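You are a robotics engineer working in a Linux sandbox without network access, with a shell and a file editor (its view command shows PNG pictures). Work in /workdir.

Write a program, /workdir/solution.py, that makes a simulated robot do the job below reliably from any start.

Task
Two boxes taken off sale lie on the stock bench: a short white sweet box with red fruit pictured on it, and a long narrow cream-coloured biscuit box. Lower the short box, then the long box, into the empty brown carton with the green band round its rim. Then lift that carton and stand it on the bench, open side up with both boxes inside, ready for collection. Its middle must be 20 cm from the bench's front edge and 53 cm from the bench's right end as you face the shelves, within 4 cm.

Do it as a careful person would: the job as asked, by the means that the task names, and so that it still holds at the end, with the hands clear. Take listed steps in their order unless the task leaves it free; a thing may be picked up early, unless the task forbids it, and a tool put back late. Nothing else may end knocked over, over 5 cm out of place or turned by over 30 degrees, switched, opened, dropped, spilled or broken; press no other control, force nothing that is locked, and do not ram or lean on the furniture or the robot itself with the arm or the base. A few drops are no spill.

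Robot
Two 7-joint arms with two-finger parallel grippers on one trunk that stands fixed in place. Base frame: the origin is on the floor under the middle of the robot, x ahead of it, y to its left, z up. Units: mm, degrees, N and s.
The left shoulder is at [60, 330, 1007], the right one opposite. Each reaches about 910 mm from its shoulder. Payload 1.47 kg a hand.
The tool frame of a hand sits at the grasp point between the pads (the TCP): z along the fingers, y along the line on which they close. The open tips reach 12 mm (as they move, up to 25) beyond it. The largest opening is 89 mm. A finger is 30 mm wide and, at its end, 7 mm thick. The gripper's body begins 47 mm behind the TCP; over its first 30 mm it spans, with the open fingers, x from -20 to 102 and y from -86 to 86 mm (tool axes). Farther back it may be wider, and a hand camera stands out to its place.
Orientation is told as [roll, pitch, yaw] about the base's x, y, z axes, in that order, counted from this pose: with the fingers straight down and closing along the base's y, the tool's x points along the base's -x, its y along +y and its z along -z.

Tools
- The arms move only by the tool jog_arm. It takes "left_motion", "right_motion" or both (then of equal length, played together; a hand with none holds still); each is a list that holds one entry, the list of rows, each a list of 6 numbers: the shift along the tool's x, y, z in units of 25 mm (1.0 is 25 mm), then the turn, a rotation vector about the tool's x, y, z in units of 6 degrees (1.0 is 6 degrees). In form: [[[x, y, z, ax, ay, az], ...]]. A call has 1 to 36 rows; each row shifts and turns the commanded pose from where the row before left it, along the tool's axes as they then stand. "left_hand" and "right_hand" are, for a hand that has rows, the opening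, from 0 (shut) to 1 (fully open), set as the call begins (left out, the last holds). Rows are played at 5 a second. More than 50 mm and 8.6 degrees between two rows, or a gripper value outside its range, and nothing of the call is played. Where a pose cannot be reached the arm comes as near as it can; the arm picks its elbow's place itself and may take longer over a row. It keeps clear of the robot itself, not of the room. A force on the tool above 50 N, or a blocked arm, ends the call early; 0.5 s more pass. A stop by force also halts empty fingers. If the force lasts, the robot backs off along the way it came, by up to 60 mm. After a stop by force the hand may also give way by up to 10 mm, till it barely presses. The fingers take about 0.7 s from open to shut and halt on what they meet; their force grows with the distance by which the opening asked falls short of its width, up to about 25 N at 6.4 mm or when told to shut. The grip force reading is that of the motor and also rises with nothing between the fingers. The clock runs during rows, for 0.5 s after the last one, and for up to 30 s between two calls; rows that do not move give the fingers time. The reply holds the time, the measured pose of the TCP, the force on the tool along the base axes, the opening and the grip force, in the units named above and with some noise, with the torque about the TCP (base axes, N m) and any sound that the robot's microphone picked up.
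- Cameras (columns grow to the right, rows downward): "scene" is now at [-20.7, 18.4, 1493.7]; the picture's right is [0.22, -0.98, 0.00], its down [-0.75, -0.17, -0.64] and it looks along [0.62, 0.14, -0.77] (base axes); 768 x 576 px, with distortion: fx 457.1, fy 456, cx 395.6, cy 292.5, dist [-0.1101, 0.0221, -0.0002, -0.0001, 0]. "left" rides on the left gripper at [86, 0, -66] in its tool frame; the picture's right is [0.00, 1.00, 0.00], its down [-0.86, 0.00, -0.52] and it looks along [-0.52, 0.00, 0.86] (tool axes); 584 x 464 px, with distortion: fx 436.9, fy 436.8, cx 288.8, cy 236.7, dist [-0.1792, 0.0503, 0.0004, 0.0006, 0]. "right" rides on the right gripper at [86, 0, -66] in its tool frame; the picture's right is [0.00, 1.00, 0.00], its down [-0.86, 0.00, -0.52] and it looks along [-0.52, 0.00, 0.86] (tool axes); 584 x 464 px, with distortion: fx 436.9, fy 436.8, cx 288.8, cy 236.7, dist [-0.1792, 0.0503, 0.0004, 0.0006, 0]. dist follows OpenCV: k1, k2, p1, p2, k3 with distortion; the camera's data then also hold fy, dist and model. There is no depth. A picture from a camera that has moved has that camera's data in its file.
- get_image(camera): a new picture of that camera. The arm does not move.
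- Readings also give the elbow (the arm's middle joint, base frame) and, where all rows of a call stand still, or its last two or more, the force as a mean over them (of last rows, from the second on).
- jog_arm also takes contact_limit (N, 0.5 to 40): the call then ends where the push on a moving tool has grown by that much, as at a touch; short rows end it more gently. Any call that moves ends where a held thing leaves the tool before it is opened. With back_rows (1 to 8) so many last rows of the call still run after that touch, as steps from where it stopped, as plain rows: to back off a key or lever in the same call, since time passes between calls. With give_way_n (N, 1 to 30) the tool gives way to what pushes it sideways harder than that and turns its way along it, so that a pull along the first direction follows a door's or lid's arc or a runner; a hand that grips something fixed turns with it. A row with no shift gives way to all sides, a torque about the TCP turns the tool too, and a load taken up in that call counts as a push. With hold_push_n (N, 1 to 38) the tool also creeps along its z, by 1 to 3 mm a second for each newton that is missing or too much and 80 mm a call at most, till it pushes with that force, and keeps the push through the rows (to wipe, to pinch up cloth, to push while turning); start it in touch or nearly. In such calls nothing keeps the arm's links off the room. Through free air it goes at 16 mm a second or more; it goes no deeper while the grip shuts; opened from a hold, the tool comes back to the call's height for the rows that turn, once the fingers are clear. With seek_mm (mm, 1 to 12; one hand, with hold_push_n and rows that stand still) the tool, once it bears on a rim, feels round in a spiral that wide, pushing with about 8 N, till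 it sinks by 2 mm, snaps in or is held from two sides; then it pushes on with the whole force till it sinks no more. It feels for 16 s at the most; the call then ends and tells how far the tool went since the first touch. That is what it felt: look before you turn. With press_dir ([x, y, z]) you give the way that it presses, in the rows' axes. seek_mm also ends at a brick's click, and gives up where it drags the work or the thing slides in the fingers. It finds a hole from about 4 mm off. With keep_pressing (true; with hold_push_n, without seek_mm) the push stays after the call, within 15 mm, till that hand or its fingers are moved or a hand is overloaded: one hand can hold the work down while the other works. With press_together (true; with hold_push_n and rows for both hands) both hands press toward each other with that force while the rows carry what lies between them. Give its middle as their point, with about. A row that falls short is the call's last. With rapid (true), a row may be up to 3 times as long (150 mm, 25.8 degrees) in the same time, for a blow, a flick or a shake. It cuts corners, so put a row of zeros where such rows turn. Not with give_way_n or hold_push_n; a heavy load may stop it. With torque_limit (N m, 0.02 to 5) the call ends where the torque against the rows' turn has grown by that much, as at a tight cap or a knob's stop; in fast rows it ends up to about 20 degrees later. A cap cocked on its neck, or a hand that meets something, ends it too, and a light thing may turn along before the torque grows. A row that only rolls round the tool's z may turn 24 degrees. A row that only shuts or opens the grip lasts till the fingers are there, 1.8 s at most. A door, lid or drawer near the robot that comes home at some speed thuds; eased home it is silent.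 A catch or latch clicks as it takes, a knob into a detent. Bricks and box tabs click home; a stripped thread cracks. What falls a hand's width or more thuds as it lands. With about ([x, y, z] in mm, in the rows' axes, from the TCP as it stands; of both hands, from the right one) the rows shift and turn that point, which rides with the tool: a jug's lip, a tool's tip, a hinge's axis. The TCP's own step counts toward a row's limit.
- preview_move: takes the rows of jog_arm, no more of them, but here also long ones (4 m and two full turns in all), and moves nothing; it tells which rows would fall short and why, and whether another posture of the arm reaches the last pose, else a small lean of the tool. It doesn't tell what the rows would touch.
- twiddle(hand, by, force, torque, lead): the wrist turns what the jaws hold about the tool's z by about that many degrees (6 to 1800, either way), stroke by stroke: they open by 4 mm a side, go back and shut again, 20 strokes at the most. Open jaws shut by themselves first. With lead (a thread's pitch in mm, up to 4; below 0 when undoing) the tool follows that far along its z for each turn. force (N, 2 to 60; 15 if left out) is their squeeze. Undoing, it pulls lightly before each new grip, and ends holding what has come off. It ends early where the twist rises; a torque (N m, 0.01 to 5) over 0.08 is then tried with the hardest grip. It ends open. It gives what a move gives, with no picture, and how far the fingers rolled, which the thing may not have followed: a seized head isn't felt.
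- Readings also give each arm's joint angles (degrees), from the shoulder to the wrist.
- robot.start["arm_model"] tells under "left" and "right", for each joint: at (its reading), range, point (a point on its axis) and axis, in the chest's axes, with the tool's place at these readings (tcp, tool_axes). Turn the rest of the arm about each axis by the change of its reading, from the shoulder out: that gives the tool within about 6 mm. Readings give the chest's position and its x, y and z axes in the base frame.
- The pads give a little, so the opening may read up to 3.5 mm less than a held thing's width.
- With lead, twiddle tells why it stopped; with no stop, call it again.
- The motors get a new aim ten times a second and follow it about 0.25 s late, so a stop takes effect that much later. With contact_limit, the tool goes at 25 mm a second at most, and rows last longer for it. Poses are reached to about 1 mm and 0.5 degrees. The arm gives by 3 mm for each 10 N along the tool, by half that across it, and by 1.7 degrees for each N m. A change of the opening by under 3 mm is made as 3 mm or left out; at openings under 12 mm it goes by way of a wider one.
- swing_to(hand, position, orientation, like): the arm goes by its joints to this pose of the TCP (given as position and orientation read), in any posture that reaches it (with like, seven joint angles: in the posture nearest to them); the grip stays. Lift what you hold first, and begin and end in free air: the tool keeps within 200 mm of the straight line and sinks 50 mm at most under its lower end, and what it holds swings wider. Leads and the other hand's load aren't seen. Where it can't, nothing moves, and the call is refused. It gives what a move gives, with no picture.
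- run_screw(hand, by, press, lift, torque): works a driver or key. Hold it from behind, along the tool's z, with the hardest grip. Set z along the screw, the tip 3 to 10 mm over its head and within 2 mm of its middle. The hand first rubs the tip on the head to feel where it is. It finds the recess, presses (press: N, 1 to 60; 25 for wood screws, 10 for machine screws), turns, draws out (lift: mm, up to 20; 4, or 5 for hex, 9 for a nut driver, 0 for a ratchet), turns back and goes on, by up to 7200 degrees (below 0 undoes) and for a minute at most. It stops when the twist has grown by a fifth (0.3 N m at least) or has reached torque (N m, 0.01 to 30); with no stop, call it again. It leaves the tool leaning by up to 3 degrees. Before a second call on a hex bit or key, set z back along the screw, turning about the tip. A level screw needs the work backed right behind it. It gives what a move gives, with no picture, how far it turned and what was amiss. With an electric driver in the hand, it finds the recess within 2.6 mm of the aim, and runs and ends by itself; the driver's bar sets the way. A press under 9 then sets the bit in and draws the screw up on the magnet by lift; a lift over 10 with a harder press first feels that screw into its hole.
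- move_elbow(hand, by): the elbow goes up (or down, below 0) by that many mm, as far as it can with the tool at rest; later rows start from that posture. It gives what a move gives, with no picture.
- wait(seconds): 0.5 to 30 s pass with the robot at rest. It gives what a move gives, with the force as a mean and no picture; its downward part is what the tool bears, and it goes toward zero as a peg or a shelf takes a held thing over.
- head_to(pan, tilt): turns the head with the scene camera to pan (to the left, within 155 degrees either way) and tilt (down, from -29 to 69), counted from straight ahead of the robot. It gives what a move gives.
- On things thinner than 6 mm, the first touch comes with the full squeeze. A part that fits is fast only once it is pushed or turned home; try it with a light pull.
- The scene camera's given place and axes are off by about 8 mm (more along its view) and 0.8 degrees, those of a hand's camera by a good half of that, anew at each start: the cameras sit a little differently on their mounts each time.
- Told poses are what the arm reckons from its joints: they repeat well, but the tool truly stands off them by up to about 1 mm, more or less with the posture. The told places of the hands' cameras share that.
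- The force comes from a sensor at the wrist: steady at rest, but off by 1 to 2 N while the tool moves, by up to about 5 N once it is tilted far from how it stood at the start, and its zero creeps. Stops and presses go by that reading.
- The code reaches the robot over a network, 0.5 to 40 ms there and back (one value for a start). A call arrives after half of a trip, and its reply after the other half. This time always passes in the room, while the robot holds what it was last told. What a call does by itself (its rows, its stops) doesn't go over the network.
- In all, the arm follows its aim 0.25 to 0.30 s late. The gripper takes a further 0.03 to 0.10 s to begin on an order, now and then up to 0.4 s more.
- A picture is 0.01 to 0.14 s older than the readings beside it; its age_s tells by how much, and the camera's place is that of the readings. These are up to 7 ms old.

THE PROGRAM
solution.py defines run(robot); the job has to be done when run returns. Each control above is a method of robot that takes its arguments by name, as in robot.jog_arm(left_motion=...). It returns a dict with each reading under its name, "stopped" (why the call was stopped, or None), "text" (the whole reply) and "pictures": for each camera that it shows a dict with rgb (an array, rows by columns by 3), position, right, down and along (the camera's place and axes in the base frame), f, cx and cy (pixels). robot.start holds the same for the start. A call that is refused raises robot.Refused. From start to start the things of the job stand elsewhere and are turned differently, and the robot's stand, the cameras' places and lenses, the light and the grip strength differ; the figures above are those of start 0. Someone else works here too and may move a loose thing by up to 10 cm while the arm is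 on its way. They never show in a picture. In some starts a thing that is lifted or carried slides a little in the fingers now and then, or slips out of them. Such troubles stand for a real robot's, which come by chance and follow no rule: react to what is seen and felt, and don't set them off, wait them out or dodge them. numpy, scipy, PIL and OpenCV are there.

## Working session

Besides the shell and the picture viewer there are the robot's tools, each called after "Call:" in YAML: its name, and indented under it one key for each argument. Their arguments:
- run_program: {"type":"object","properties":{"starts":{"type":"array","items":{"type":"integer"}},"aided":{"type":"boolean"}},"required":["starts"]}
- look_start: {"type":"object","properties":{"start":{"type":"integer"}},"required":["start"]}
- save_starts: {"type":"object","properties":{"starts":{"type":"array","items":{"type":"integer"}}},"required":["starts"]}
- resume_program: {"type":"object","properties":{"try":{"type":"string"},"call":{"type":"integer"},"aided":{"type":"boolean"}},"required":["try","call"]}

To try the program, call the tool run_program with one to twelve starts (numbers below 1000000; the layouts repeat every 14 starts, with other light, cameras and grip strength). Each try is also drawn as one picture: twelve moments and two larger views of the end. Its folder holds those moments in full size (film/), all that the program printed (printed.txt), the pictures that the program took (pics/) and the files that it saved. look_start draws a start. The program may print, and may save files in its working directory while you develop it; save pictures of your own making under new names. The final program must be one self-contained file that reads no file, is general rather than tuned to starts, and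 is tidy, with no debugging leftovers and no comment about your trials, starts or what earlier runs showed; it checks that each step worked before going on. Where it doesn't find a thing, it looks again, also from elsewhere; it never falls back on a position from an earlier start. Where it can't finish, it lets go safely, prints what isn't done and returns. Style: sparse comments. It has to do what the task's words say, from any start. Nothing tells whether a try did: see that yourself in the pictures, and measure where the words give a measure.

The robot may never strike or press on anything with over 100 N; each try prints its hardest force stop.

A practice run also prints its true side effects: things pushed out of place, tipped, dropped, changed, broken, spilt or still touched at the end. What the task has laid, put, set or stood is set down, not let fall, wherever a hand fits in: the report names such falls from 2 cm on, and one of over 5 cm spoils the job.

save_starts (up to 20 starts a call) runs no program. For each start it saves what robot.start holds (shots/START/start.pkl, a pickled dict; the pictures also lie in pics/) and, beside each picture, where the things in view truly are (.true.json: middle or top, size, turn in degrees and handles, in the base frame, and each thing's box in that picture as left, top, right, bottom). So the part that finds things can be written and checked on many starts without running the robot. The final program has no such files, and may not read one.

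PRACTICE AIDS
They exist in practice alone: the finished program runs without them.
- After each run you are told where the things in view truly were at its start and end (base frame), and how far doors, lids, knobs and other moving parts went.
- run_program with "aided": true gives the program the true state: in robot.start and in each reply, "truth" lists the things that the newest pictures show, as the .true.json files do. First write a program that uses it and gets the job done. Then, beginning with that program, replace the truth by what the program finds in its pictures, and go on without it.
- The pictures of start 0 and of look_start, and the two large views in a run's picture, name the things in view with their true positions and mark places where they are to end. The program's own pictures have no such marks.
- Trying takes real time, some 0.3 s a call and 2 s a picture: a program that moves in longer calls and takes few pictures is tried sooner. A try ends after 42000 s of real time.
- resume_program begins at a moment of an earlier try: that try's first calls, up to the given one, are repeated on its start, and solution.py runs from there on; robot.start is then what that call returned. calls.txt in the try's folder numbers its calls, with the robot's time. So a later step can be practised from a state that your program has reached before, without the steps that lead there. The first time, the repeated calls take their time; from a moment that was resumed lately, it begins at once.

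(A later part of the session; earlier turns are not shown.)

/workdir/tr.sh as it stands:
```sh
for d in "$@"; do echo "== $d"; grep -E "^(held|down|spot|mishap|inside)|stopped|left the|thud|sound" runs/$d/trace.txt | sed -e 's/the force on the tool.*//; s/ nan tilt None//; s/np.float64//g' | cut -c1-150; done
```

Call:
run_program:
  starts: [17,26,28,29,30,31,32,33,34,35,36,37]
  aided: true

```text
start 17: the program ran to its end; ended at 235 s after 121 calls; force stops 0; side effects: none; picture: runs/022_start17/film.png
truly, at the start (base frame, mm): haw sweet box middle [698.0, -406.0, 805.0], turned 79.0 degrees; green-banded carton middle [556.0, 91.0, 900.0], turned 93.0 degrees; cream biscuit box middle [571.0, 365.0, 803.0], turned -162.0 degrees
truly, at the end (base frame, mm): haw sweet box middle [552.0, -144.0, 810.0]; green-banded carton middle [610.0, -149.0, 900.0], turned 93.0 degrees; cream biscuit box middle [647.0, -145.0, 808.0]; stock bench top [768.0, 0.0, 780.0], turned -90.0 degrees; front flap of the carton of toast middle [799.0, -525.0, 1086.0], turned to 9.0 degrees (shut -90.0, open 60.0)
truly, parts that move: front flap of the carton of toast turns from -90 (shut) to 60 (open) degrees: 9 at the start, 9 to 9 on the way, 9 at the end; left flap of the carton of toast turns from -90 (shut) to 60 (open) degrees: 5 at the start, 5 to 5 on the way, 5 at the end; right flap of the carton of toast turns from -90 (shut) to 60 (open) degrees: 7 at the start, 7 to 7 on the way, 7 at the end; back flap of the carton of toast turns from -90 (shut) to 60 (open) degrees: 1 at the start, 1 to 1 on the way, 1 at the end; print key slides from 0 (shut) to 4 (open) mm: -0 at the start, -0 to -0 on the way, -0 at the end; top drawer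 slides from 0 (shut) to 475 (open) mm: 0 at the start, 0 to 0 on the way, 0 at the end; left bench cupboard door turns from 0 (shut) to 108 (open) degrees: 0 at the start, 0 to 0 on the way, 0 at the end; surface spray trigger turns from 0 (shut) to 20 (open) degrees: -0 at the start, -0 to -0 on the way, -0 at the end
Done: both boxes lie in the carton, and it stands ready for collection.

start 26: the program ran to its end; ended at 307 s after 160 calls; force stops 0; side effects: none; picture: runs/022_start26/film.png
truly, at the start (base frame, mm): haw sweet box middle [767.0, -236.0, 805.0], turned -83.0 degrees; green-banded carton middle [627.0, -10.0, 900.0], turned -12.0 degrees; cream biscuit box middle [507.0, 323.0, 803.0], turned -78.0 degrees; stock bench top [767.0, -50.0, 780.0], turned -90.0 degrees
truly, at the end (base frame, mm): haw sweet box middle [598.0, -266.0, 810.0]; green-banded carton middle [610.0, -201.0, 900.0], turned -12.0 degrees; cream biscuit box middle [617.0, -160.0, 808.0]; stock bench top [767.0, -50.0, 780.0], turned -90.0 degrees; surface spray trigger middle [698.0, 610.0, 1005.0], turned to -0.0 degrees (shut 0.0, open 20.0); front flap of the carton of toast middle [799.0, -575.0, 1086.0], turned to 9.0 degrees (shut -90.0, open 60.0)
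truly, parts that move: front flap of the carton of toast turns from -90 (shut) to 60 (open) degrees: 9 at the start, 9 to 9 on the way, 9 at the end; surface spray trigger turns from 0 (shut) to 20 (open) degrees: -0 at the start, -0 to -0 on the way, -0 at the end; left flap of the carton of toast turns from -90 (shut) to 60 (open) degrees: 5 at the start, 5 to 5 on the way, 5 at the end; left bench cupboard door turns from 0 (shut) to 108 (open) degrees: 0 at the start, 0 to 0 on the way, 0 at the end; print key slides from 0 (shut) to 4 (open) mm: -0 at the start, -0 to -0 on the way, -0 at the end; printer power switch slides from 0 (shut) to 14 (open) mm: 14 at the start, 14 to 14 on the way, 14 at the end; printer lid turns from 0 (shut) to 105 (open) degrees: -0 at the start, -0 to -0 on the way, -0 at the end; top drawer slides from 0 (shut) to 475 (open) mm: 0 at the start, 0 to 0 on the way, 0 at the end
Looking again: the sweet box is not gripped at its middle
Done: both boxes lie in the carton, and it stands ready for collection.

start 28: the program ran to its end; ended at 311 s after 160 calls; force stops 0; side effects: none; picture: runs/022_start28/film.png
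truly, at the start (base frame, mm): haw sweet box middle [726.0, -246.0, 805.0], turned -145.0 degrees; green-banded carton middle [606.0, 53.0, 900.0], turned -164.0 degrees; cream biscuit box middle [557.0, 414.0, 803.0], turned 80.0 degrees; stock bench top [767.0, -50.0, 780.0], turned -90.0 degrees
truly, at the end (base frame, mm): haw sweet box middle [611.0, -255.0, 810.0]; green-banded carton middle [610.0, -200.0, 900.0], turned -164.0 degrees; cream biscuit box middle [599.0, -155.0, 808.0]; stock bench top [767.0, -50.0, 780.0], turned -90.0 degrees; surface spray trigger middle [698.0, 610.0, 1005.0], turned to -0.0 degrees (shut 0.0, open 20.0); front flap of the carton of toast middle [799.0, -575.0, 1086.0], turned to 9.0 degrees (shut -90.0, open 60.0)
truly, parts that move: front flap of the carton of toast turns from -90 (shut) to 60 (open) degrees: 9 at the start, 9 to 9 on the way, 9 at the end; surface spray trigger turns from 0 (shut) to 20 (open) degrees: -0 at the start, -0 to -0 on the way, -0 at the end; left flap of the carton of toast turns from -90 (shut) to 60 (open) degrees: 5 at the start, 5 to 5 on the way, 5 at the end; print key slides from 0 (shut) to 4 (open) mm: -0 at the start, -0 to -0 on the way, -0 at the end; left bench cupboard door turns from 0 (shut) to 108 (open) degrees: 0 at the start, 0 to 0 on the way, 0 at the end; top drawer slides from 0 (shut) to 475 (open) mm: 0 at the start, 0 to 0 on the way, 0 at the end; printer power switch slides from 0 (shut) to 14 (open) mm: 14 at the start, 14 to 14 on the way, 14 at the end; printer lid turns from 0 (shut) to 105 (open) degrees: -0 at the start, -0 to -0 on the way, -0 at the end
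Looking again: the fingers missed the sweet box
Done: both boxes lie in the carton, and it stands ready for collection.

start 29: the program ran to its end; ended at 235 s after 121 calls; force stops 0; side effects: none; picture: runs/022_start29/film.png
truly, at the start (base frame, mm): haw sweet box middle [633.0, -165.0, 805.0], turned -60.0 degrees; green-banded carton middle [610.0, 92.0, 900.0], turned -107.0 degrees; cream biscuit box middle [452.0, 470.0, 803.0], turned -105.0 degrees; stock bench top [767.0, 0.0, 780.0], turned -90.0 degrees
truly, at the end (base frame, mm): haw sweet box middle [562.0, -141.0, 810.0]; green-banded carton middle [610.0, -150.0, 900.0], turned -106.0 degrees; cream biscuit box middle [656.0, -165.0, 808.0]; stock bench top [767.0, 0.0, 780.0], turned -90.0 degrees; front flap of the carton of toast middle [799.0, -525.0, 1086.0], turned to 9.0 degrees (shut -90.0, open 60.0)
truly, parts that move: front flap of the carton of toast turns from -90 (shut) to 60 (open) degrees: 9 at the start, 9 to 9 on the way, 9 at the end; left flap of the carton of toast turns from -90 (shut) to 60 (open) degrees: 5 at the start, 5 to 5 on the way, 5 at the end; right bench cupboard door turns from 0 (shut) to 108 (open) degrees: 0 at the start, 0 to 0 on the way, 0 at the end; print key slides from 0 (shut) to 4 (open) mm: -0 at the start, -0 to -0 on the way, -0 at the end; top drawer slides from 0 (shut) to 475 (open) mm: 0 at the start, 0 to 0 on the way, 0 at the end; left bench cupboard door turns from 0 (shut) to 108 (open) degrees: 0 at the start, 0 to 0 on the way, 0 at the end; surface spray trigger turns from 0 (shut) to 20 (open) degrees: -0 at the start, -0 to -0 on the way, -0 at the end; printer power switch slides from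 0 (shut) to 14 (open) mm: 14 at the start, 14 to 14 on the way, 14 at the end
Done: both boxes lie in the carton, and it stands ready for collection.

start 30: the program ran to its end; ended at 296 s after 155 calls; force stops 0; side effects: none; picture: runs/022_start30/film.png
truly, at the start (base frame, mm): haw sweet box middle [635.0, -315.0, 805.0], turned 23.0 degrees; green-banded carton middle [620.0, -5.0, 900.0], turned -89.0 degrees; cream biscuit box middle [721.0, 300.0, 803.0], turned -2.0 degrees
truly, at the end (base frame, mm): haw sweet box middle [605.0, -195.0, 810.0]; green-banded carton middle [659.0, -200.0, 900.0], turned -89.0 degrees; cream biscuit box middle [702.0, -198.0, 808.0]; stock bench top [817.0, -50.0, 780.0], turned -90.0 degrees
truly, parts that move: front flap of the carton of toast turns from -90 (shut) to 60 (open) degrees: 9 at the start, 9 to 9 on the way, 9 at the end; left flap of the carton of toast turns from -90 (shut) to 60 (open) degrees: 5 at the start, 5 to 5 on the way, 5 at the end; right bench cupboard door turns from 0 (shut) to 108 (open) degrees: 0 at the start, 0 to 0 on the way, 0 at the end; left bench cupboard door turns from 0 (shut) to 108 (open) degrees: 0 at the start, 0 to 0 on the way, 0 at the end; surface spray trigger turns from 0 (shut) to 20 (open) degrees: -0 at the start, -0 to -0 on the way, -0 at the end; print key slides from 0 (shut) to 4 (open) mm: -0 at the start, -0 to -0 on the way, -0 at the end; printer power switch slides from 0 (shut) to 14 (open) mm: 14 at the start, 14 to 14 on the way, 14 at the end; printer lid turns from 0 (shut) to 105 (open) degrees: -0 at the start, -0 to -0 on the way, -0 at the end
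Looking again: the biscuit box has been moved
Done: both boxes lie in the carton, and it stands ready for collection.

start 31: the program ran to its end; ended at 239 s after 124 calls; force stops 0; side effects: none; picture: runs/022_start31/film.png
truly, at the start (base frame, mm): haw sweet box middle [698.0, -406.0, 805.0], turned 79.0 degrees; green-banded carton middle [556.0, 91.0, 900.0], turned 93.0 degrees; cream biscuit box middle [571.0, 365.0, 803.0], turned -162.0 degrees
truly, at the end (base frame, mm): haw sweet box middle [553.0, -165.0, 810.0]; green-banded carton middle [609.0, -151.0, 900.0], turned 94.0 degrees; cream biscuit box middle [646.0, -153.0, 808.0]; stock bench top [768.0, 0.0, 780.0], turned -90.0 degrees; front flap of the carton of toast middle [799.0, -525.0, 1086.0], turned to 9.0 degrees (shut -90.0, open 60.0)
truly, parts that move: front flap of the carton of toast turns from -90 (shut) to 60 (open) degrees: 9 at the start, 9 to 9 on the way, 9 at the end; left flap of the carton of toast turns from -90 (shut) to 60 (open) degrees: 5 at the start, 5 to 5 on the way, 5 at the end; right flap of the carton of toast turns from -90 (shut) to 60 (open) degrees: 7 at the start, 7 to 7 on the way, 7 at the end; back flap of the carton of toast turns from -90 (shut) to 60 (open) degrees: 1 at the start, 1 to 1 on the way, 1 at the end; print key slides from 0 (shut) to 4 (open) mm: -0 at the start, -0 to -0 on the way, -0 at the end; left bench cupboard door turns from 0 (shut) to 108 (open) degrees: 0 at the start, 0 to 0 on the way, 0 at the end; top drawer slides from 0 (shut) to 475 (open) mm: 0 at the start, 0 to 0 on the way, 0 at the end; surface spray trigger turns from 0 (shut) to 20 (open) degrees: -0 at the start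, -0 to -0 on the way, -0 at the end
Done: both boxes lie in the carton, and it stands ready for collection.

start 32: the program ran to its end; ended at 246 s after 122 calls; force stops 0; side effects: none; picture: runs/022_start32/film.png
truly, at the start (base frame, mm): haw sweet box middle [738.0, -215.0, 805.0], turned -126.0 degrees; green-banded carton middle [458.0, 29.0, 900.0], turned -2.0 degrees; cream biscuit box middle [405.0, 397.0, 803.0], turned -87.0 degrees
truly, at the end (base frame, mm): haw sweet box middle [575.0, -157.0, 810.0]; green-banded carton middle [560.0, -200.0, 900.0], turned -2.0 degrees; cream biscuit box middle [562.0, -248.0, 808.0]; stock bench top [718.0, -50.0, 780.0], turned -90.0 degrees; front flap of the carton of toast middle [749.0, -575.0, 1086.0], turned to 9.0 degrees (shut -90.0, open 60.0); surface spray trigger middle [648.0, 610.0, 1005.0], turned to -0.0 degrees (shut 0.0, open 20.0)
truly, parts that move: front flap of the carton of toast turns from -90 (shut) to 60 (open) degrees: 9 at the start, 9 to 9 on the way, 9 at the end; surface spray trigger turns from 0 (shut) to 20 (open) degrees: -0 at the start, -0 to -0 on the way, -0 at the end; left flap of the carton of toast turns from -90 (shut) to 60 (open) degrees: 5 at the start, 5 to 5 on the way, 5 at the end; print key slides from 0 (shut) to 4 (open) mm: -0 at the start, -0 to -0 on the way, -0 at the end; top drawer slides from 0 (shut) to 475 (open) mm: 0 at the start, 0 to 0 on the way, 0 at the end; left bench cupboard door turns from 0 (shut) to 108 (open) degrees: 0 at the start, 0 to 0 on the way, 0 at the end; printer power switch slides from 0 (shut) to 14 (open) mm: 14 at the start, 14 to 14 on the way, 14 at the end; printer lid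 turns from 0 (shut) to 105 (open) degrees: -0 at the start, -0 to -0 on the way, -0 at the end
Done: both boxes lie in the carton, and it stands ready for collection.

start 33: the program ran to its end; ended at 295 s after 156 calls; force stops 0; side effects: none; picture: runs/022_start33/film.png
truly, at the start (base frame, mm): haw sweet box middle [756.0, -274.0, 805.0], turned -92.0 degrees; green-banded carton middle [562.0, -29.0, 900.0], turned 64.0 degrees; cream biscuit box middle [487.0, 327.0, 803.0], turned 35.0 degrees
truly, at the end (base frame, mm): haw sweet box middle [564.0, -235.0, 810.0]; green-banded carton middle [609.0, -250.0, 900.0], turned 64.0 degrees; cream biscuit box middle [653.0, -271.0, 808.0]; stock bench top [767.0, -100.0, 780.0], turned -90.0 degrees; surface spray trigger middle [698.0, 560.0, 1005.0], turned to -0.0 degrees (shut 0.0, open 20.0)
truly, parts that move: surface spray trigger turns from 0 (shut) to 20 (open) degrees: -0 at the start, -0 to -0 on the way, -0 at the end; front flap of the carton of toast turns from -90 (shut) to 60 (open) degrees: 9 at the start, 9 to 9 on the way, 9 at the end; left flap of the carton of toast turns from -90 (shut) to 60 (open) degrees: 5 at the start, 5 to 5 on the way, 5 at the end; print key slides from 0 (shut) to 4 (open) mm: -0 at the start, -0 to -0 on the way, -0 at the end; left bench cupboard door turns from 0 (shut) to 108 (open) degrees: 0 at the start, 0 to 0 on the way, 0 at the end; top drawer slides from 0 (shut) to 475 (open) mm: 0 at the start, 0 to 0 on the way, 0 at the end; printer power switch slides from 0 (shut) to 14 (open) mm: 14 at the start, 14 to 14 on the way, 14 at the end; printer lid turns from 0 (shut) to 105 (open) degrees: -0 at the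 start, -0 to -0 on the way, -0 at the end
Looking again: the biscuit box has been moved
Done: both boxes lie in the carton, and it stands ready for collection.

start 34: the program ran to its end; ended at 331 s after 166 calls; force stops 0; side effects: none; picture: runs/022_start34/film.png
truly, at the start (base frame, mm): haw sweet box middle [752.0, -226.0, 805.0], turned -100.0 degrees; green-banded carton middle [628.0, 90.0, 900.0], turned 101.0 degrees; cream biscuit box middle [555.0, 411.0, 803.0], turned -118.0 degrees; stock bench top [767.0, 0.0, 780.0], turned -90.0 degrees
truly, at the end (base frame, mm): haw sweet box middle [558.0, -168.0, 811.0]; green-banded carton middle [610.0, -151.0, 900.0], turned 101.0 degrees; cream biscuit box middle [649.0, -143.0, 808.0]; stock bench top [767.0, 0.0, 780.0], turned -90.0 degrees; front flap of the carton of toast middle [799.0, -525.0, 1086.0], turned to 9.0 degrees (shut -90.0, open 60.0)
truly, parts that move: front flap of the carton of toast turns from -90 (shut) to 60 (open) degrees: 9 at the start, 9 to 9 on the way, 9 at the end; left flap of the carton of toast turns from -90 (shut) to 60 (open) degrees: 5 at the start, 5 to 5 on the way, 5 at the end; right flap of the carton of toast turns from -90 (shut) to 60 (open) degrees: 7 at the start, 7 to 7 on the way, 7 at the end; back flap of the carton of toast turns from -90 (shut) to 60 (open) degrees: 1 at the start, 1 to 1 on the way, 1 at the end; print key slides from 0 (shut) to 4 (open) mm: -0 at the start, -0 to -0 on the way, -0 at the end; top drawer slides from 0 (shut) to 475 (open) mm: 0 at the start, 0 to 0 on the way, 0 at the end; left bench cupboard door turns from 0 (shut) to 108 (open) degrees: 0 at the start, 0 to 0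 on the way, 0 at the end; surface spray trigger turns from 0 (shut) to 20 (open) degrees: -0 at the start, -0 to -0 on the way, -0 at the end
Looking again: the load slipped out of the fingers
Done: both boxes lie in the carton, and it stands ready for collection.

start 35: the program ran to its end; ended at 229 s after 121 calls; force stops 0; side effects: none; picture: runs/022_start35/film.png
truly, at the start (base frame, mm): haw sweet box middle [624.0, -404.0, 805.0], turned -23.0 degrees; green-banded carton middle [618.0, -14.0, 900.0], turned 90.0 degrees; cream biscuit box middle [644.0, 251.0, 803.0], turned 150.0 degrees; stock bench top [768.0, -50.0, 780.0], turned -90.0 degrees
truly, at the end (base frame, mm): haw sweet box middle [554.0, -207.0, 810.0]; green-banded carton middle [607.0, -201.0, 900.0], turned 90.0 degrees; cream biscuit box middle [651.0, -202.0, 808.0]; stock bench top [768.0, -50.0, 780.0], turned -90.0 degrees; surface spray trigger middle [698.0, 610.0, 1005.0], turned to -0.0 degrees (shut 0.0, open 20.0); front flap of the carton of toast middle [799.0, -575.0, 1086.0], turned to 9.0 degrees (shut -90.0, open 60.0)
truly, parts that move: front flap of the carton of toast turns from -90 (shut) to 60 (open) degrees: 9 at the start, 9 to 9 on the way, 9 at the end; surface spray trigger turns from 0 (shut) to 20 (open) degrees: -0 at the start, -0 to -0 on the way, -0 at the end; left flap of the carton of toast turns from -90 (shut) to 60 (open) degrees: 5 at the start, 5 to 5 on the way, 5 at the end; right bench cupboard door turns from 0 (shut) to 108 (open) degrees: 0 at the start, 0 to 0 on the way, 0 at the end; left bench cupboard door turns from 0 (shut) to 108 (open) degrees: 0 at the start, 0 to 0 on the way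, 0 at the end; print key slides from 0 (shut) to 4 (open) mm: -0 at the start, -0 to -0 on the way, -0 at the end; printer power switch slides from 0 (shut) to 14 (open) mm: 14 at the start, 14 to 14 on the way, 14 at the end; printer lid turns from 0 (shut) to 105 (open) degrees: -0 at the start, -0 to -0 on the way, -0 at the end
Done: both boxes lie in the carton, and it stands ready for collection.

start 36: the program ran to its end; ended at 227 s after 121 calls; force stops 0; side effects: none; picture: runs/022_start36/film.png
truly, at the start (base frame, mm): haw sweet box middle [505.0, -379.0, 805.0], turned 136.0 degrees; green-banded carton middle [550.0, -10.0, 900.0], turned 65.0 degrees; cream biscuit box middle [605.0, 269.0, 803.0], turned 1.0 degrees; stock bench top [718.0, 0.0, 780.0], turned -90.0 degrees
truly, at the end (base frame, mm): haw sweet box middle [512.0, -157.0, 810.0]; green-banded carton middle [560.0, -152.0, 900.0], turned 66.0 degrees; cream biscuit box middle [604.0, -173.0, 808.0]; stock bench top [718.0, 0.0, 780.0], turned -90.0 degrees; front flap of the carton of toast middle [749.0, -525.0, 1086.0], turned to 9.0 degrees (shut -90.0, open 60.0); surface spray trigger middle [648.0, 660.0, 1005.0], turned to -0.0 degrees (shut 0.0, open 20.0)
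truly, parts that move: front flap of the carton of toast turns from -90 (shut) to 60 (open) degrees: 9 at the start, 9 to 9 on the way, 9 at the end; left flap of the carton of toast turns from -90 (shut) to 60 (open) degrees: 5 at the start, 5 to 5 on the way, 5 at the end; surface spray trigger turns from 0 (shut) to 20 (open) degrees: -0 at the start, -0 to -0 on the way, -0 at the end; right bench cupboard door turns from 0 (shut) to 108 (open) degrees: 0 at the start, 0 to 0 on the way, 0 at the end; left bench cupboard door turns from 0 (shut) to 108 (open) degrees: 0 at the start, 0 to 0 on the way, 0 at the end; print key slides from 0 (shut) to 4 (open) mm: -0 at the start, -0 to -0 on the way, -0 at the end; printer power switch slides from 0 (shut) to 14 (open) mm: 14 at the start, 14 to 14 on the way, 14 at the end; printer lid turns from 0 (shut) to 105 (open) degrees: -0 at the start, -0 to -0 on the way, -0 at the end
Done: both boxes lie in the carton, and it stands ready for collection.

start 37: the program ran to its end; ended at 300 s after 155 calls; force stops 0; side effects: none; picture: runs/022_start37/film.png
truly, at the start (base frame, mm): haw sweet box middle [517.0, -416.0, 805.0], turned 179.0 degrees; green-banded carton middle [589.0, -94.0, 900.0], turned 153.0 degrees; cream biscuit box middle [499.0, 211.0, 803.0], turned -158.0 degrees; stock bench top [767.0, -100.0, 780.0], turned -90.0 degrees
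truly, at the end (base frame, mm): haw sweet box middle [627.0, -205.0, 810.0]; green-banded carton middle [609.0, -252.0, 900.0], turned 154.0 degrees; cream biscuit box middle [585.0, -299.0, 808.0]; stock bench top [767.0, -100.0, 780.0], turned -90.0 degrees; surface spray trigger middle [698.0, 560.0, 1005.0], turned to -0.0 degrees (shut 0.0, open 20.0)
truly, parts that move: surface spray trigger turns from 0 (shut) to 20 (open) degrees: -0 at the start, -0 to -0 on the way, -0 at the end; front flap of the carton of toast turns from -90 (shut) to 60 (open) degrees: 9 at the start, 9 to 9 on the way, 9 at the end; right bench cupboard door turns from 0 (shut) to 108 (open) degrees: 0 at the start, 0 to 0 on the way, 0 at the end; print key slides from 0 (shut) to 4 (open) mm: -0 at the start, -0 to -0 on the way, -0 at the end; left bench cupboard door turns from 0 (shut) to 108 (open) degrees: 0 at the start, 0 to 0 on the way, 0 at the end; top drawer slides from 0 (shut) to 475 (open) mm: 0 at the start, 0 to 0 on the way, 0 at the end; printer power switch slides from 0 (shut) to 14 (open) mm: 14 at the start, 14 to 14 on the way, 14 at the end; printer lid turns from 0 (shut) to 105 (open) degrees: -0 at the start, -0 to -0 on the way, -0 at the end
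Looking again: the sweet box has been moved
Done: both boxes lie in the carton, and it stands ready for collection.
```

```bash
cd /workdir && grep -n -B8 -A16 "mishap" runs/022_start34/trace.txt | cut -c1-230; sh tr.sh 022_start34 022_start17 022_start31 | grep -v "^spot"; grep -h "^down \[" runs/022*/trace.txt | sed 's/np.float64//g' | cut -c1-70; grep -h cpu runs/022*/trace.txt | tr '\n' ' '
```

```text
16-plan right 0.9 66.0 106.6 [np.float64(0.0), np.float64(0.0)] 74.0
17-    #27 t50.9 r [748.9, -227.5, 1146.8] [-7.4, 20.5, 168.2] w74.1 g0.1 F[-0.3, 0.2, -0.6] 
18-    #28 t61.6 r [749.2, -227.4, 898.6] [0.1, 0.6, 169.7] w74.1 g0.0 F[-0.2, 0.1, 0.0] 
19-find sweet box q0.90 [ 749.3 -227.4  805. ] 169.5 err [-2.7 -1.4  0. ] -0.5 tilt 0 views 2
20-    #32 t66.7 r [749.4, -226.7, 816.0] [0.2, 0.1, 169.7] w74.1 g0.1 F[-0.3, 0.3, 0.2] 
21-    #33 t68.5 r [749.5, -226.2, 817.8] [-0.4, 0.1, 169.7] w46.2 g6.9 F[-0.1, 0.5, 1.9] 
22-grasped 0 0
23-    #36 t72.6 r [750.4, -225.0, 1115.2] [-6.3, 17.0, 168.7] w45.2 g0.1 F[-0.5, -0.2, -0.5] stopped in row 12 (right hand): the held thing left the tool; the comman
24:mishap the load slipped out of the fingers
25-    #37 t74.1 l [459.9, 369.7, 1260.1] [0.2, -12.0, -74.9] w88.7 g0.1 F[0.2, -0.4, -0.4] r [750.2, -225.0, 1115.3] [-6.3, 17.1, 168.7] w66.0 g0.0 F[-0.2, 0.3, 0.1] 
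26-    #38 t77.7 l [460.1, 369.8, 1260.0] [0.2, -12.0, -74.9] w88.7 g0.1 F[0.8, 0.1, -0.3] r [460.0, -370.1, 1260.6] [0.1, -11.9, 74.9] w88.7 g0.1 F[0.2, 0.1, -0.1] 
27-    #40 t84.8 l [469.5, 229.9, 1249.8] [0.5, 8.2, 80.0] w88.7 g0.0 F[0.3, 0.1, -0.5] r [469.8, -229.8, 1250.0] [0.1, 8.0, -80.0] w88.7 g0.1 F[-0.2, 0.1, 0.1] 
28-    #44 t89.3 l [540.8, 320.2, 1280.1] [-0.1, 33.1, -179.9] w88.7 g0.0 F[0.5, 0.1, 0.4] r [540.6, -320.8, 1279.0] [-0.2, 33.0, 179.9] w88.7 g0.0 F[0.1, 0.1, -0.6] 
29-    #48 t94.0 l [459.6, 370.2, 1260.2] [0.1, -12.1, -75.0] w88.7 g0.0 F[0.4, 0.0, -0.3] r [459.8, -369.7, 1260.6] [-0.1, -11.8, 75.1] w88.7 g0.0 F[-0.1, -0.3, 0.1] 
30-find carton q0.81 [627.7  90.8 900. ] 10.8 err [-0.3  0.8  0. ] -0.2 tilt 0 views 7
31-find bench q0.90 [768.8  20.3 780. ] -0.1  views 7
32-    #53 t104.7 l [567.8, 115.5, 1296.8] [-0.1, 33.8, 157.1] w88.7 g0.0 F[0.3, 0.4, 0.4] 
33-    #58 t112.2 l [460.8, 370.5, 1260.4] [0.0, -12.0, -75.0] w88.7 g0.0 F[0.3, -0.2, -0.6] 
34-find carton q0.80 [628.   90.4 900. ] 10.6 err [-0.   0.4  0. ] -0.4 tilt 0 views 3
35-inside sweet box None
36-find sweet box q0.87 [ 740.9 -296.8  806. ] 154.1 err [-3.1 -1.8  0. ] nan tilt None views 7
37-find biscuit box q0.88 [554.3 411.7 803. ] 62.4 err [-0.7  0.7  0. ] 0.4 tilt 0 views 7
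38-find stock carton q0.75 [ 956.9 -527.   900. ] -0.4  views 7
39-    #59 t124.9 r [666.3, -301.6, 1295.6] [-0.1, 34.7, -177.4] w88.7 g0.1 F[0.1, 0.1, 0.0] 
40-    #62 t128.0 r [597.2, -300.3, 1296.5] [-0.1, 34.7, -177.4] w88.7 g0.1 F[-0.1, 0.4, 0.0] 
== 022_start34
    #36 t72.6 r [750.4, -225.0, 1115.2] [-6.3, 17.0, 168.7] w45.2 g0.1 F[-0.5, -0.2, -0.5] stopped in row 12 (right hand): the held thing left the too
mishap the load slipped out of the fingers
inside sweet box None
held [ 0.  0. 13.] -> [ 0.4 -0.  13.1] [ 0.  -0.7 -1. ] q0.83 err [-2.6  0.3  0.1]
held [ 0.  0. 13.] -> [-0.5  0.  13. ] [ 0.  -1.8 -0.9] q0.85 err [-0.8  0.8  0.8]
    #92 t195.0 r [576.3, 75.0, 826.3] [-0.2, 2.1, -79.5] w43.5 g4.6 F[-0.2, 0.1, -0.7] stopped in row 4 (right hand): 
down 2.3 [0.3 0.4 2.3]
inside sweet box [ 55.3 157.3  50. ] [574.9  72.9 810. ] 12.6 err [-2.1 -1.1 -1. ]
held [-2.6  0.   9.7] -> [-3.   0.  11.2] [ 0.   0.2 -0.1] q0.84 err [-0.2  0.5 -0.2]
held [-2.6  0.   9.7] -> [-2.6 -0.  10.2] [ 0.2 -0.2 -0.6] q0.80 err [-0.8  1.   1.9]
    #134 t275.4 l [668.3, 98.0, 819.9] [-0.6, 15.2, -80.4] w50.0 g4.8 F[0.0, -0.1, -0.5] stopped in row 4 (left hand): 
down 1.3 [-0.7 -0.   1.3]
inside biscuit box [ 60. 225.  46.] [666.6  98.4 808. ] 10.6 err [-1.4  0.4  0. ]
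    #158 t319.6 l [584.7, -25.0, 998.9] [0.1, 5.3, -168.8] w8.8 g27.5 F[-0.9, 2.7, 0.3] r [634.1, -277.6, 996.6] [-0.2, 10.5, -169.1] w9.5 g28.1 F[1.0
    #159 t321.2 l [584.9, -24.5, 998.9] [0.1, 5.4, -168.7] w8.8 g28.1 F[-0.1, 1.2, 0.3] stopped in row 6 (left hand): 
down [(4.399999999999977), (0.8999999999999773)]
== 022_start17
held [ 6.2 -0.  15.5] -> [ 6.5  0.  15.7] [-0.1 -0.1  0.2] q0.83 err [0.9 1.4 1.1]
held [ 6.2 -0.  15.5] -> [ 6.7  0.3 15.8] [-0.4 -0.8  1.5] q0.80 err [0.6 0.3 0.8]
    #48 t101.2 r [500.8, 106.4, 824.9] [-0.1, 16.0, 95.0] w46.5 g4.4 F[0.6, 0.0, -0.7] stopped in row 4 (right hand): 
down 1.5 [-0.4  0.4  1.5]
inside sweet box [ 57. 156.  50.] [497.9  96.9 810. ] 3.6 err [-0.1  1.9  0. ]
held [-2.6  0.   9.7] -> [-2.7 -0.  10. ] [ 0.  -0.2 -0.1] q0.83 err [-1.3 -0.2  0.3]
held [-2.6  0.   9.7] -> [-2.5 -0.   9.8] [ 0.3 -0.4 -1. ] q0.76 err [ 0.6 -0.6  1.7]
    #90 t182.7 l [593.3, 94.0, 818.8] [0.0, 15.0, -88.1] w49.9 g5.1 F[0.2, -0.8, -0.1] stopped in row 4 (left hand): 
down 0.7 [-0.3 -0.7  0.7]
inside biscuit box [ 60. 225.  46.] [593.6  95.4 808. ] 3.4 err [0.6 0.4 0. ]
    #114 t225.3 l [602.6, -20.4, 996.3] [0.0, 9.8, -176.4] w8.7 g27.7 F[0.1, -0.5, -1.8] r [619.7, -276.2, 993.2] [0.0, 0.5, -176.6] w9.6 g28.3 F[0.3,
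down [(0.0), (-0.09999999999990905)]
== 022_start31
held [ 6.2 -0.  15.5] -> [ 5.2  0.1 17.1] [-0.1 -4.9  0.3] q0.81 err [-0.6  0.8  0.8]
held [ 6.2 -0.  15.5] -> [ 5.   0.2 17.8] [-0.4 -5.1  1.2] q0.75 err [0.7 0.4 1.6]
    #49 t102.3 r [502.1, 92.6, 826.9] [-0.1, 20.2, 94.5] w45.5 g4.2 F[0.1, 0.1, -0.5] stopped in row 4 (right hand): 
down 1.9 [ 0.3 -0.   1.9]
inside sweet box [ 57. 156.  50.] [498.4  80.4 810. ] 3.7 err [-1.6 -0.6  0. ]
held [-2.6  0.   9.7] -> [-2.5 -0.   9.9] [ 0.  -0.1 -0.1] q0.81 err [ 0.6 -0.1  0.6]
held [-2.6  0.   9.7] -> [-2.9  0.  10. ] [ 0.4 -0.2 -1.4] q0.76 err [-0.   0.2  0.6]
    #91 t183.0 l [591.6, 92.9, 818.4] [0.3, 14.9, -88.3] w49.9 g4.6 F[1.0, 0.1, 0.1] stopped in row 4 (left hand): 
down 0.0 [0.2 0.2 0. ]
inside biscuit box [ 60. 222.  46.] [591.7  91.7 808. ] 3.3 err [-0.3 -0.3  0. ]
    #115 t225.8 l [602.1, -22.3, 1004.0] [0.5, 10.6, -176.3] w8.8 g28.0 F[0.6, 1.0, -1.1] r [618.1, -278.3, 996.5] [0.3, 0.2, -176.3] w9.7 g27.7 F[0.4
    #116 t227.2 l [602.0, -22.5, 1004.4] [0.5, 10.6, -176.3] w8.8 g27.7 F[0.8, 1.1, -0.7] stopped in row 4 (left hand): 
    #117 t229.2 r [618.2, -278.7, 992.9] [0.2, 0.2, -176.3] w9.7 g27.6 F[0.3, -0.6, -1.0] stopped in row 6 (right hand): 
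down [(7.7000000000000455), (0.6999999999999318)]
down [(0.0), (-0.09999999999990905)]
down [(0.5), (0.40000000000009095)]
down [(0.2999999999999545), (-0.09999999999990905)]
down [(0.10000000000002274), (-0.1999999999999318)]
down [(0.39999999999997726), (0.3000000000000682)]
down [(7.7000000000000455), (0.6999999999999318)]
down [(0.2999999999999545), (0.39999999999997726)]
down [(6.7999999999999545), (1.3999999999999773)]
down [(4.399999999999977), (0.8999999999999773)]
down [(0.10000000000002274), (-0.1999999999999318)]
down [(0.3000000000000682), (0.3000000000000682)]
down [(0.09999999999990905), (0.09999999999990905)]
cpu 42.00562718 cpu 55.546511324 cpu 56.649090594 cpu 40.818968049 cpu 57.469774808000004 cpu 42.25079986 cpu 45.803962798 cpu 52.897044691 cpu 59.868296659 cpu 39.673964055999996 cpu 41.387247432 cpu 56.323759095 
```

View /workdir/runs/022_start34/film.png

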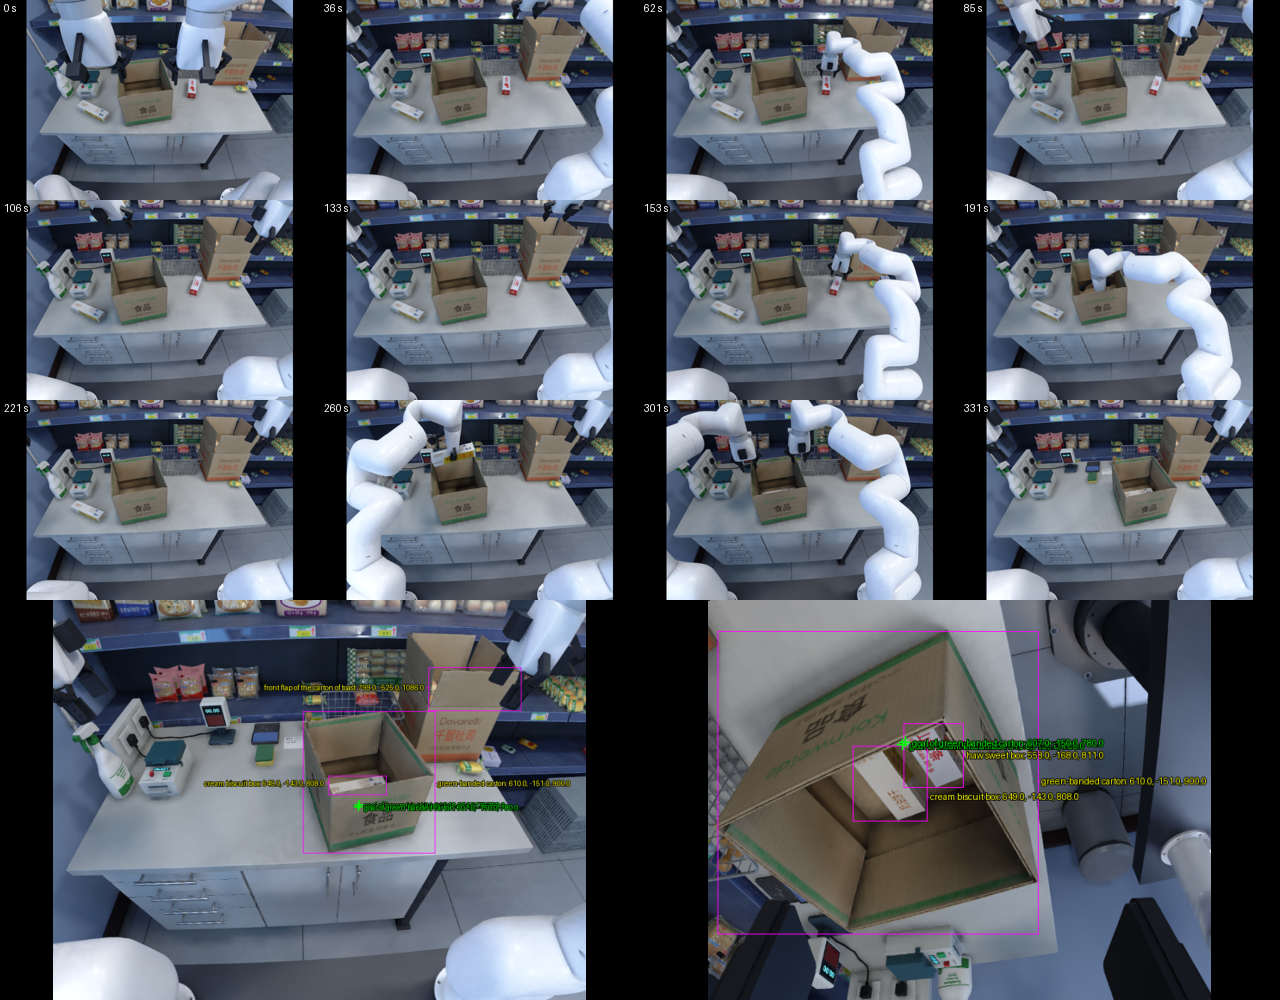

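```bash
cd /workdir && cp -r src bak/src_v4 && python3 -c "
from scipy.spatial import cKDTree; import numpy as np
p=np.zeros((0,3)); print(p[cKDTree(p).query_ball_point(p,14,return_length=True)>=8].shape)"
```

```text
(0, 3)
```

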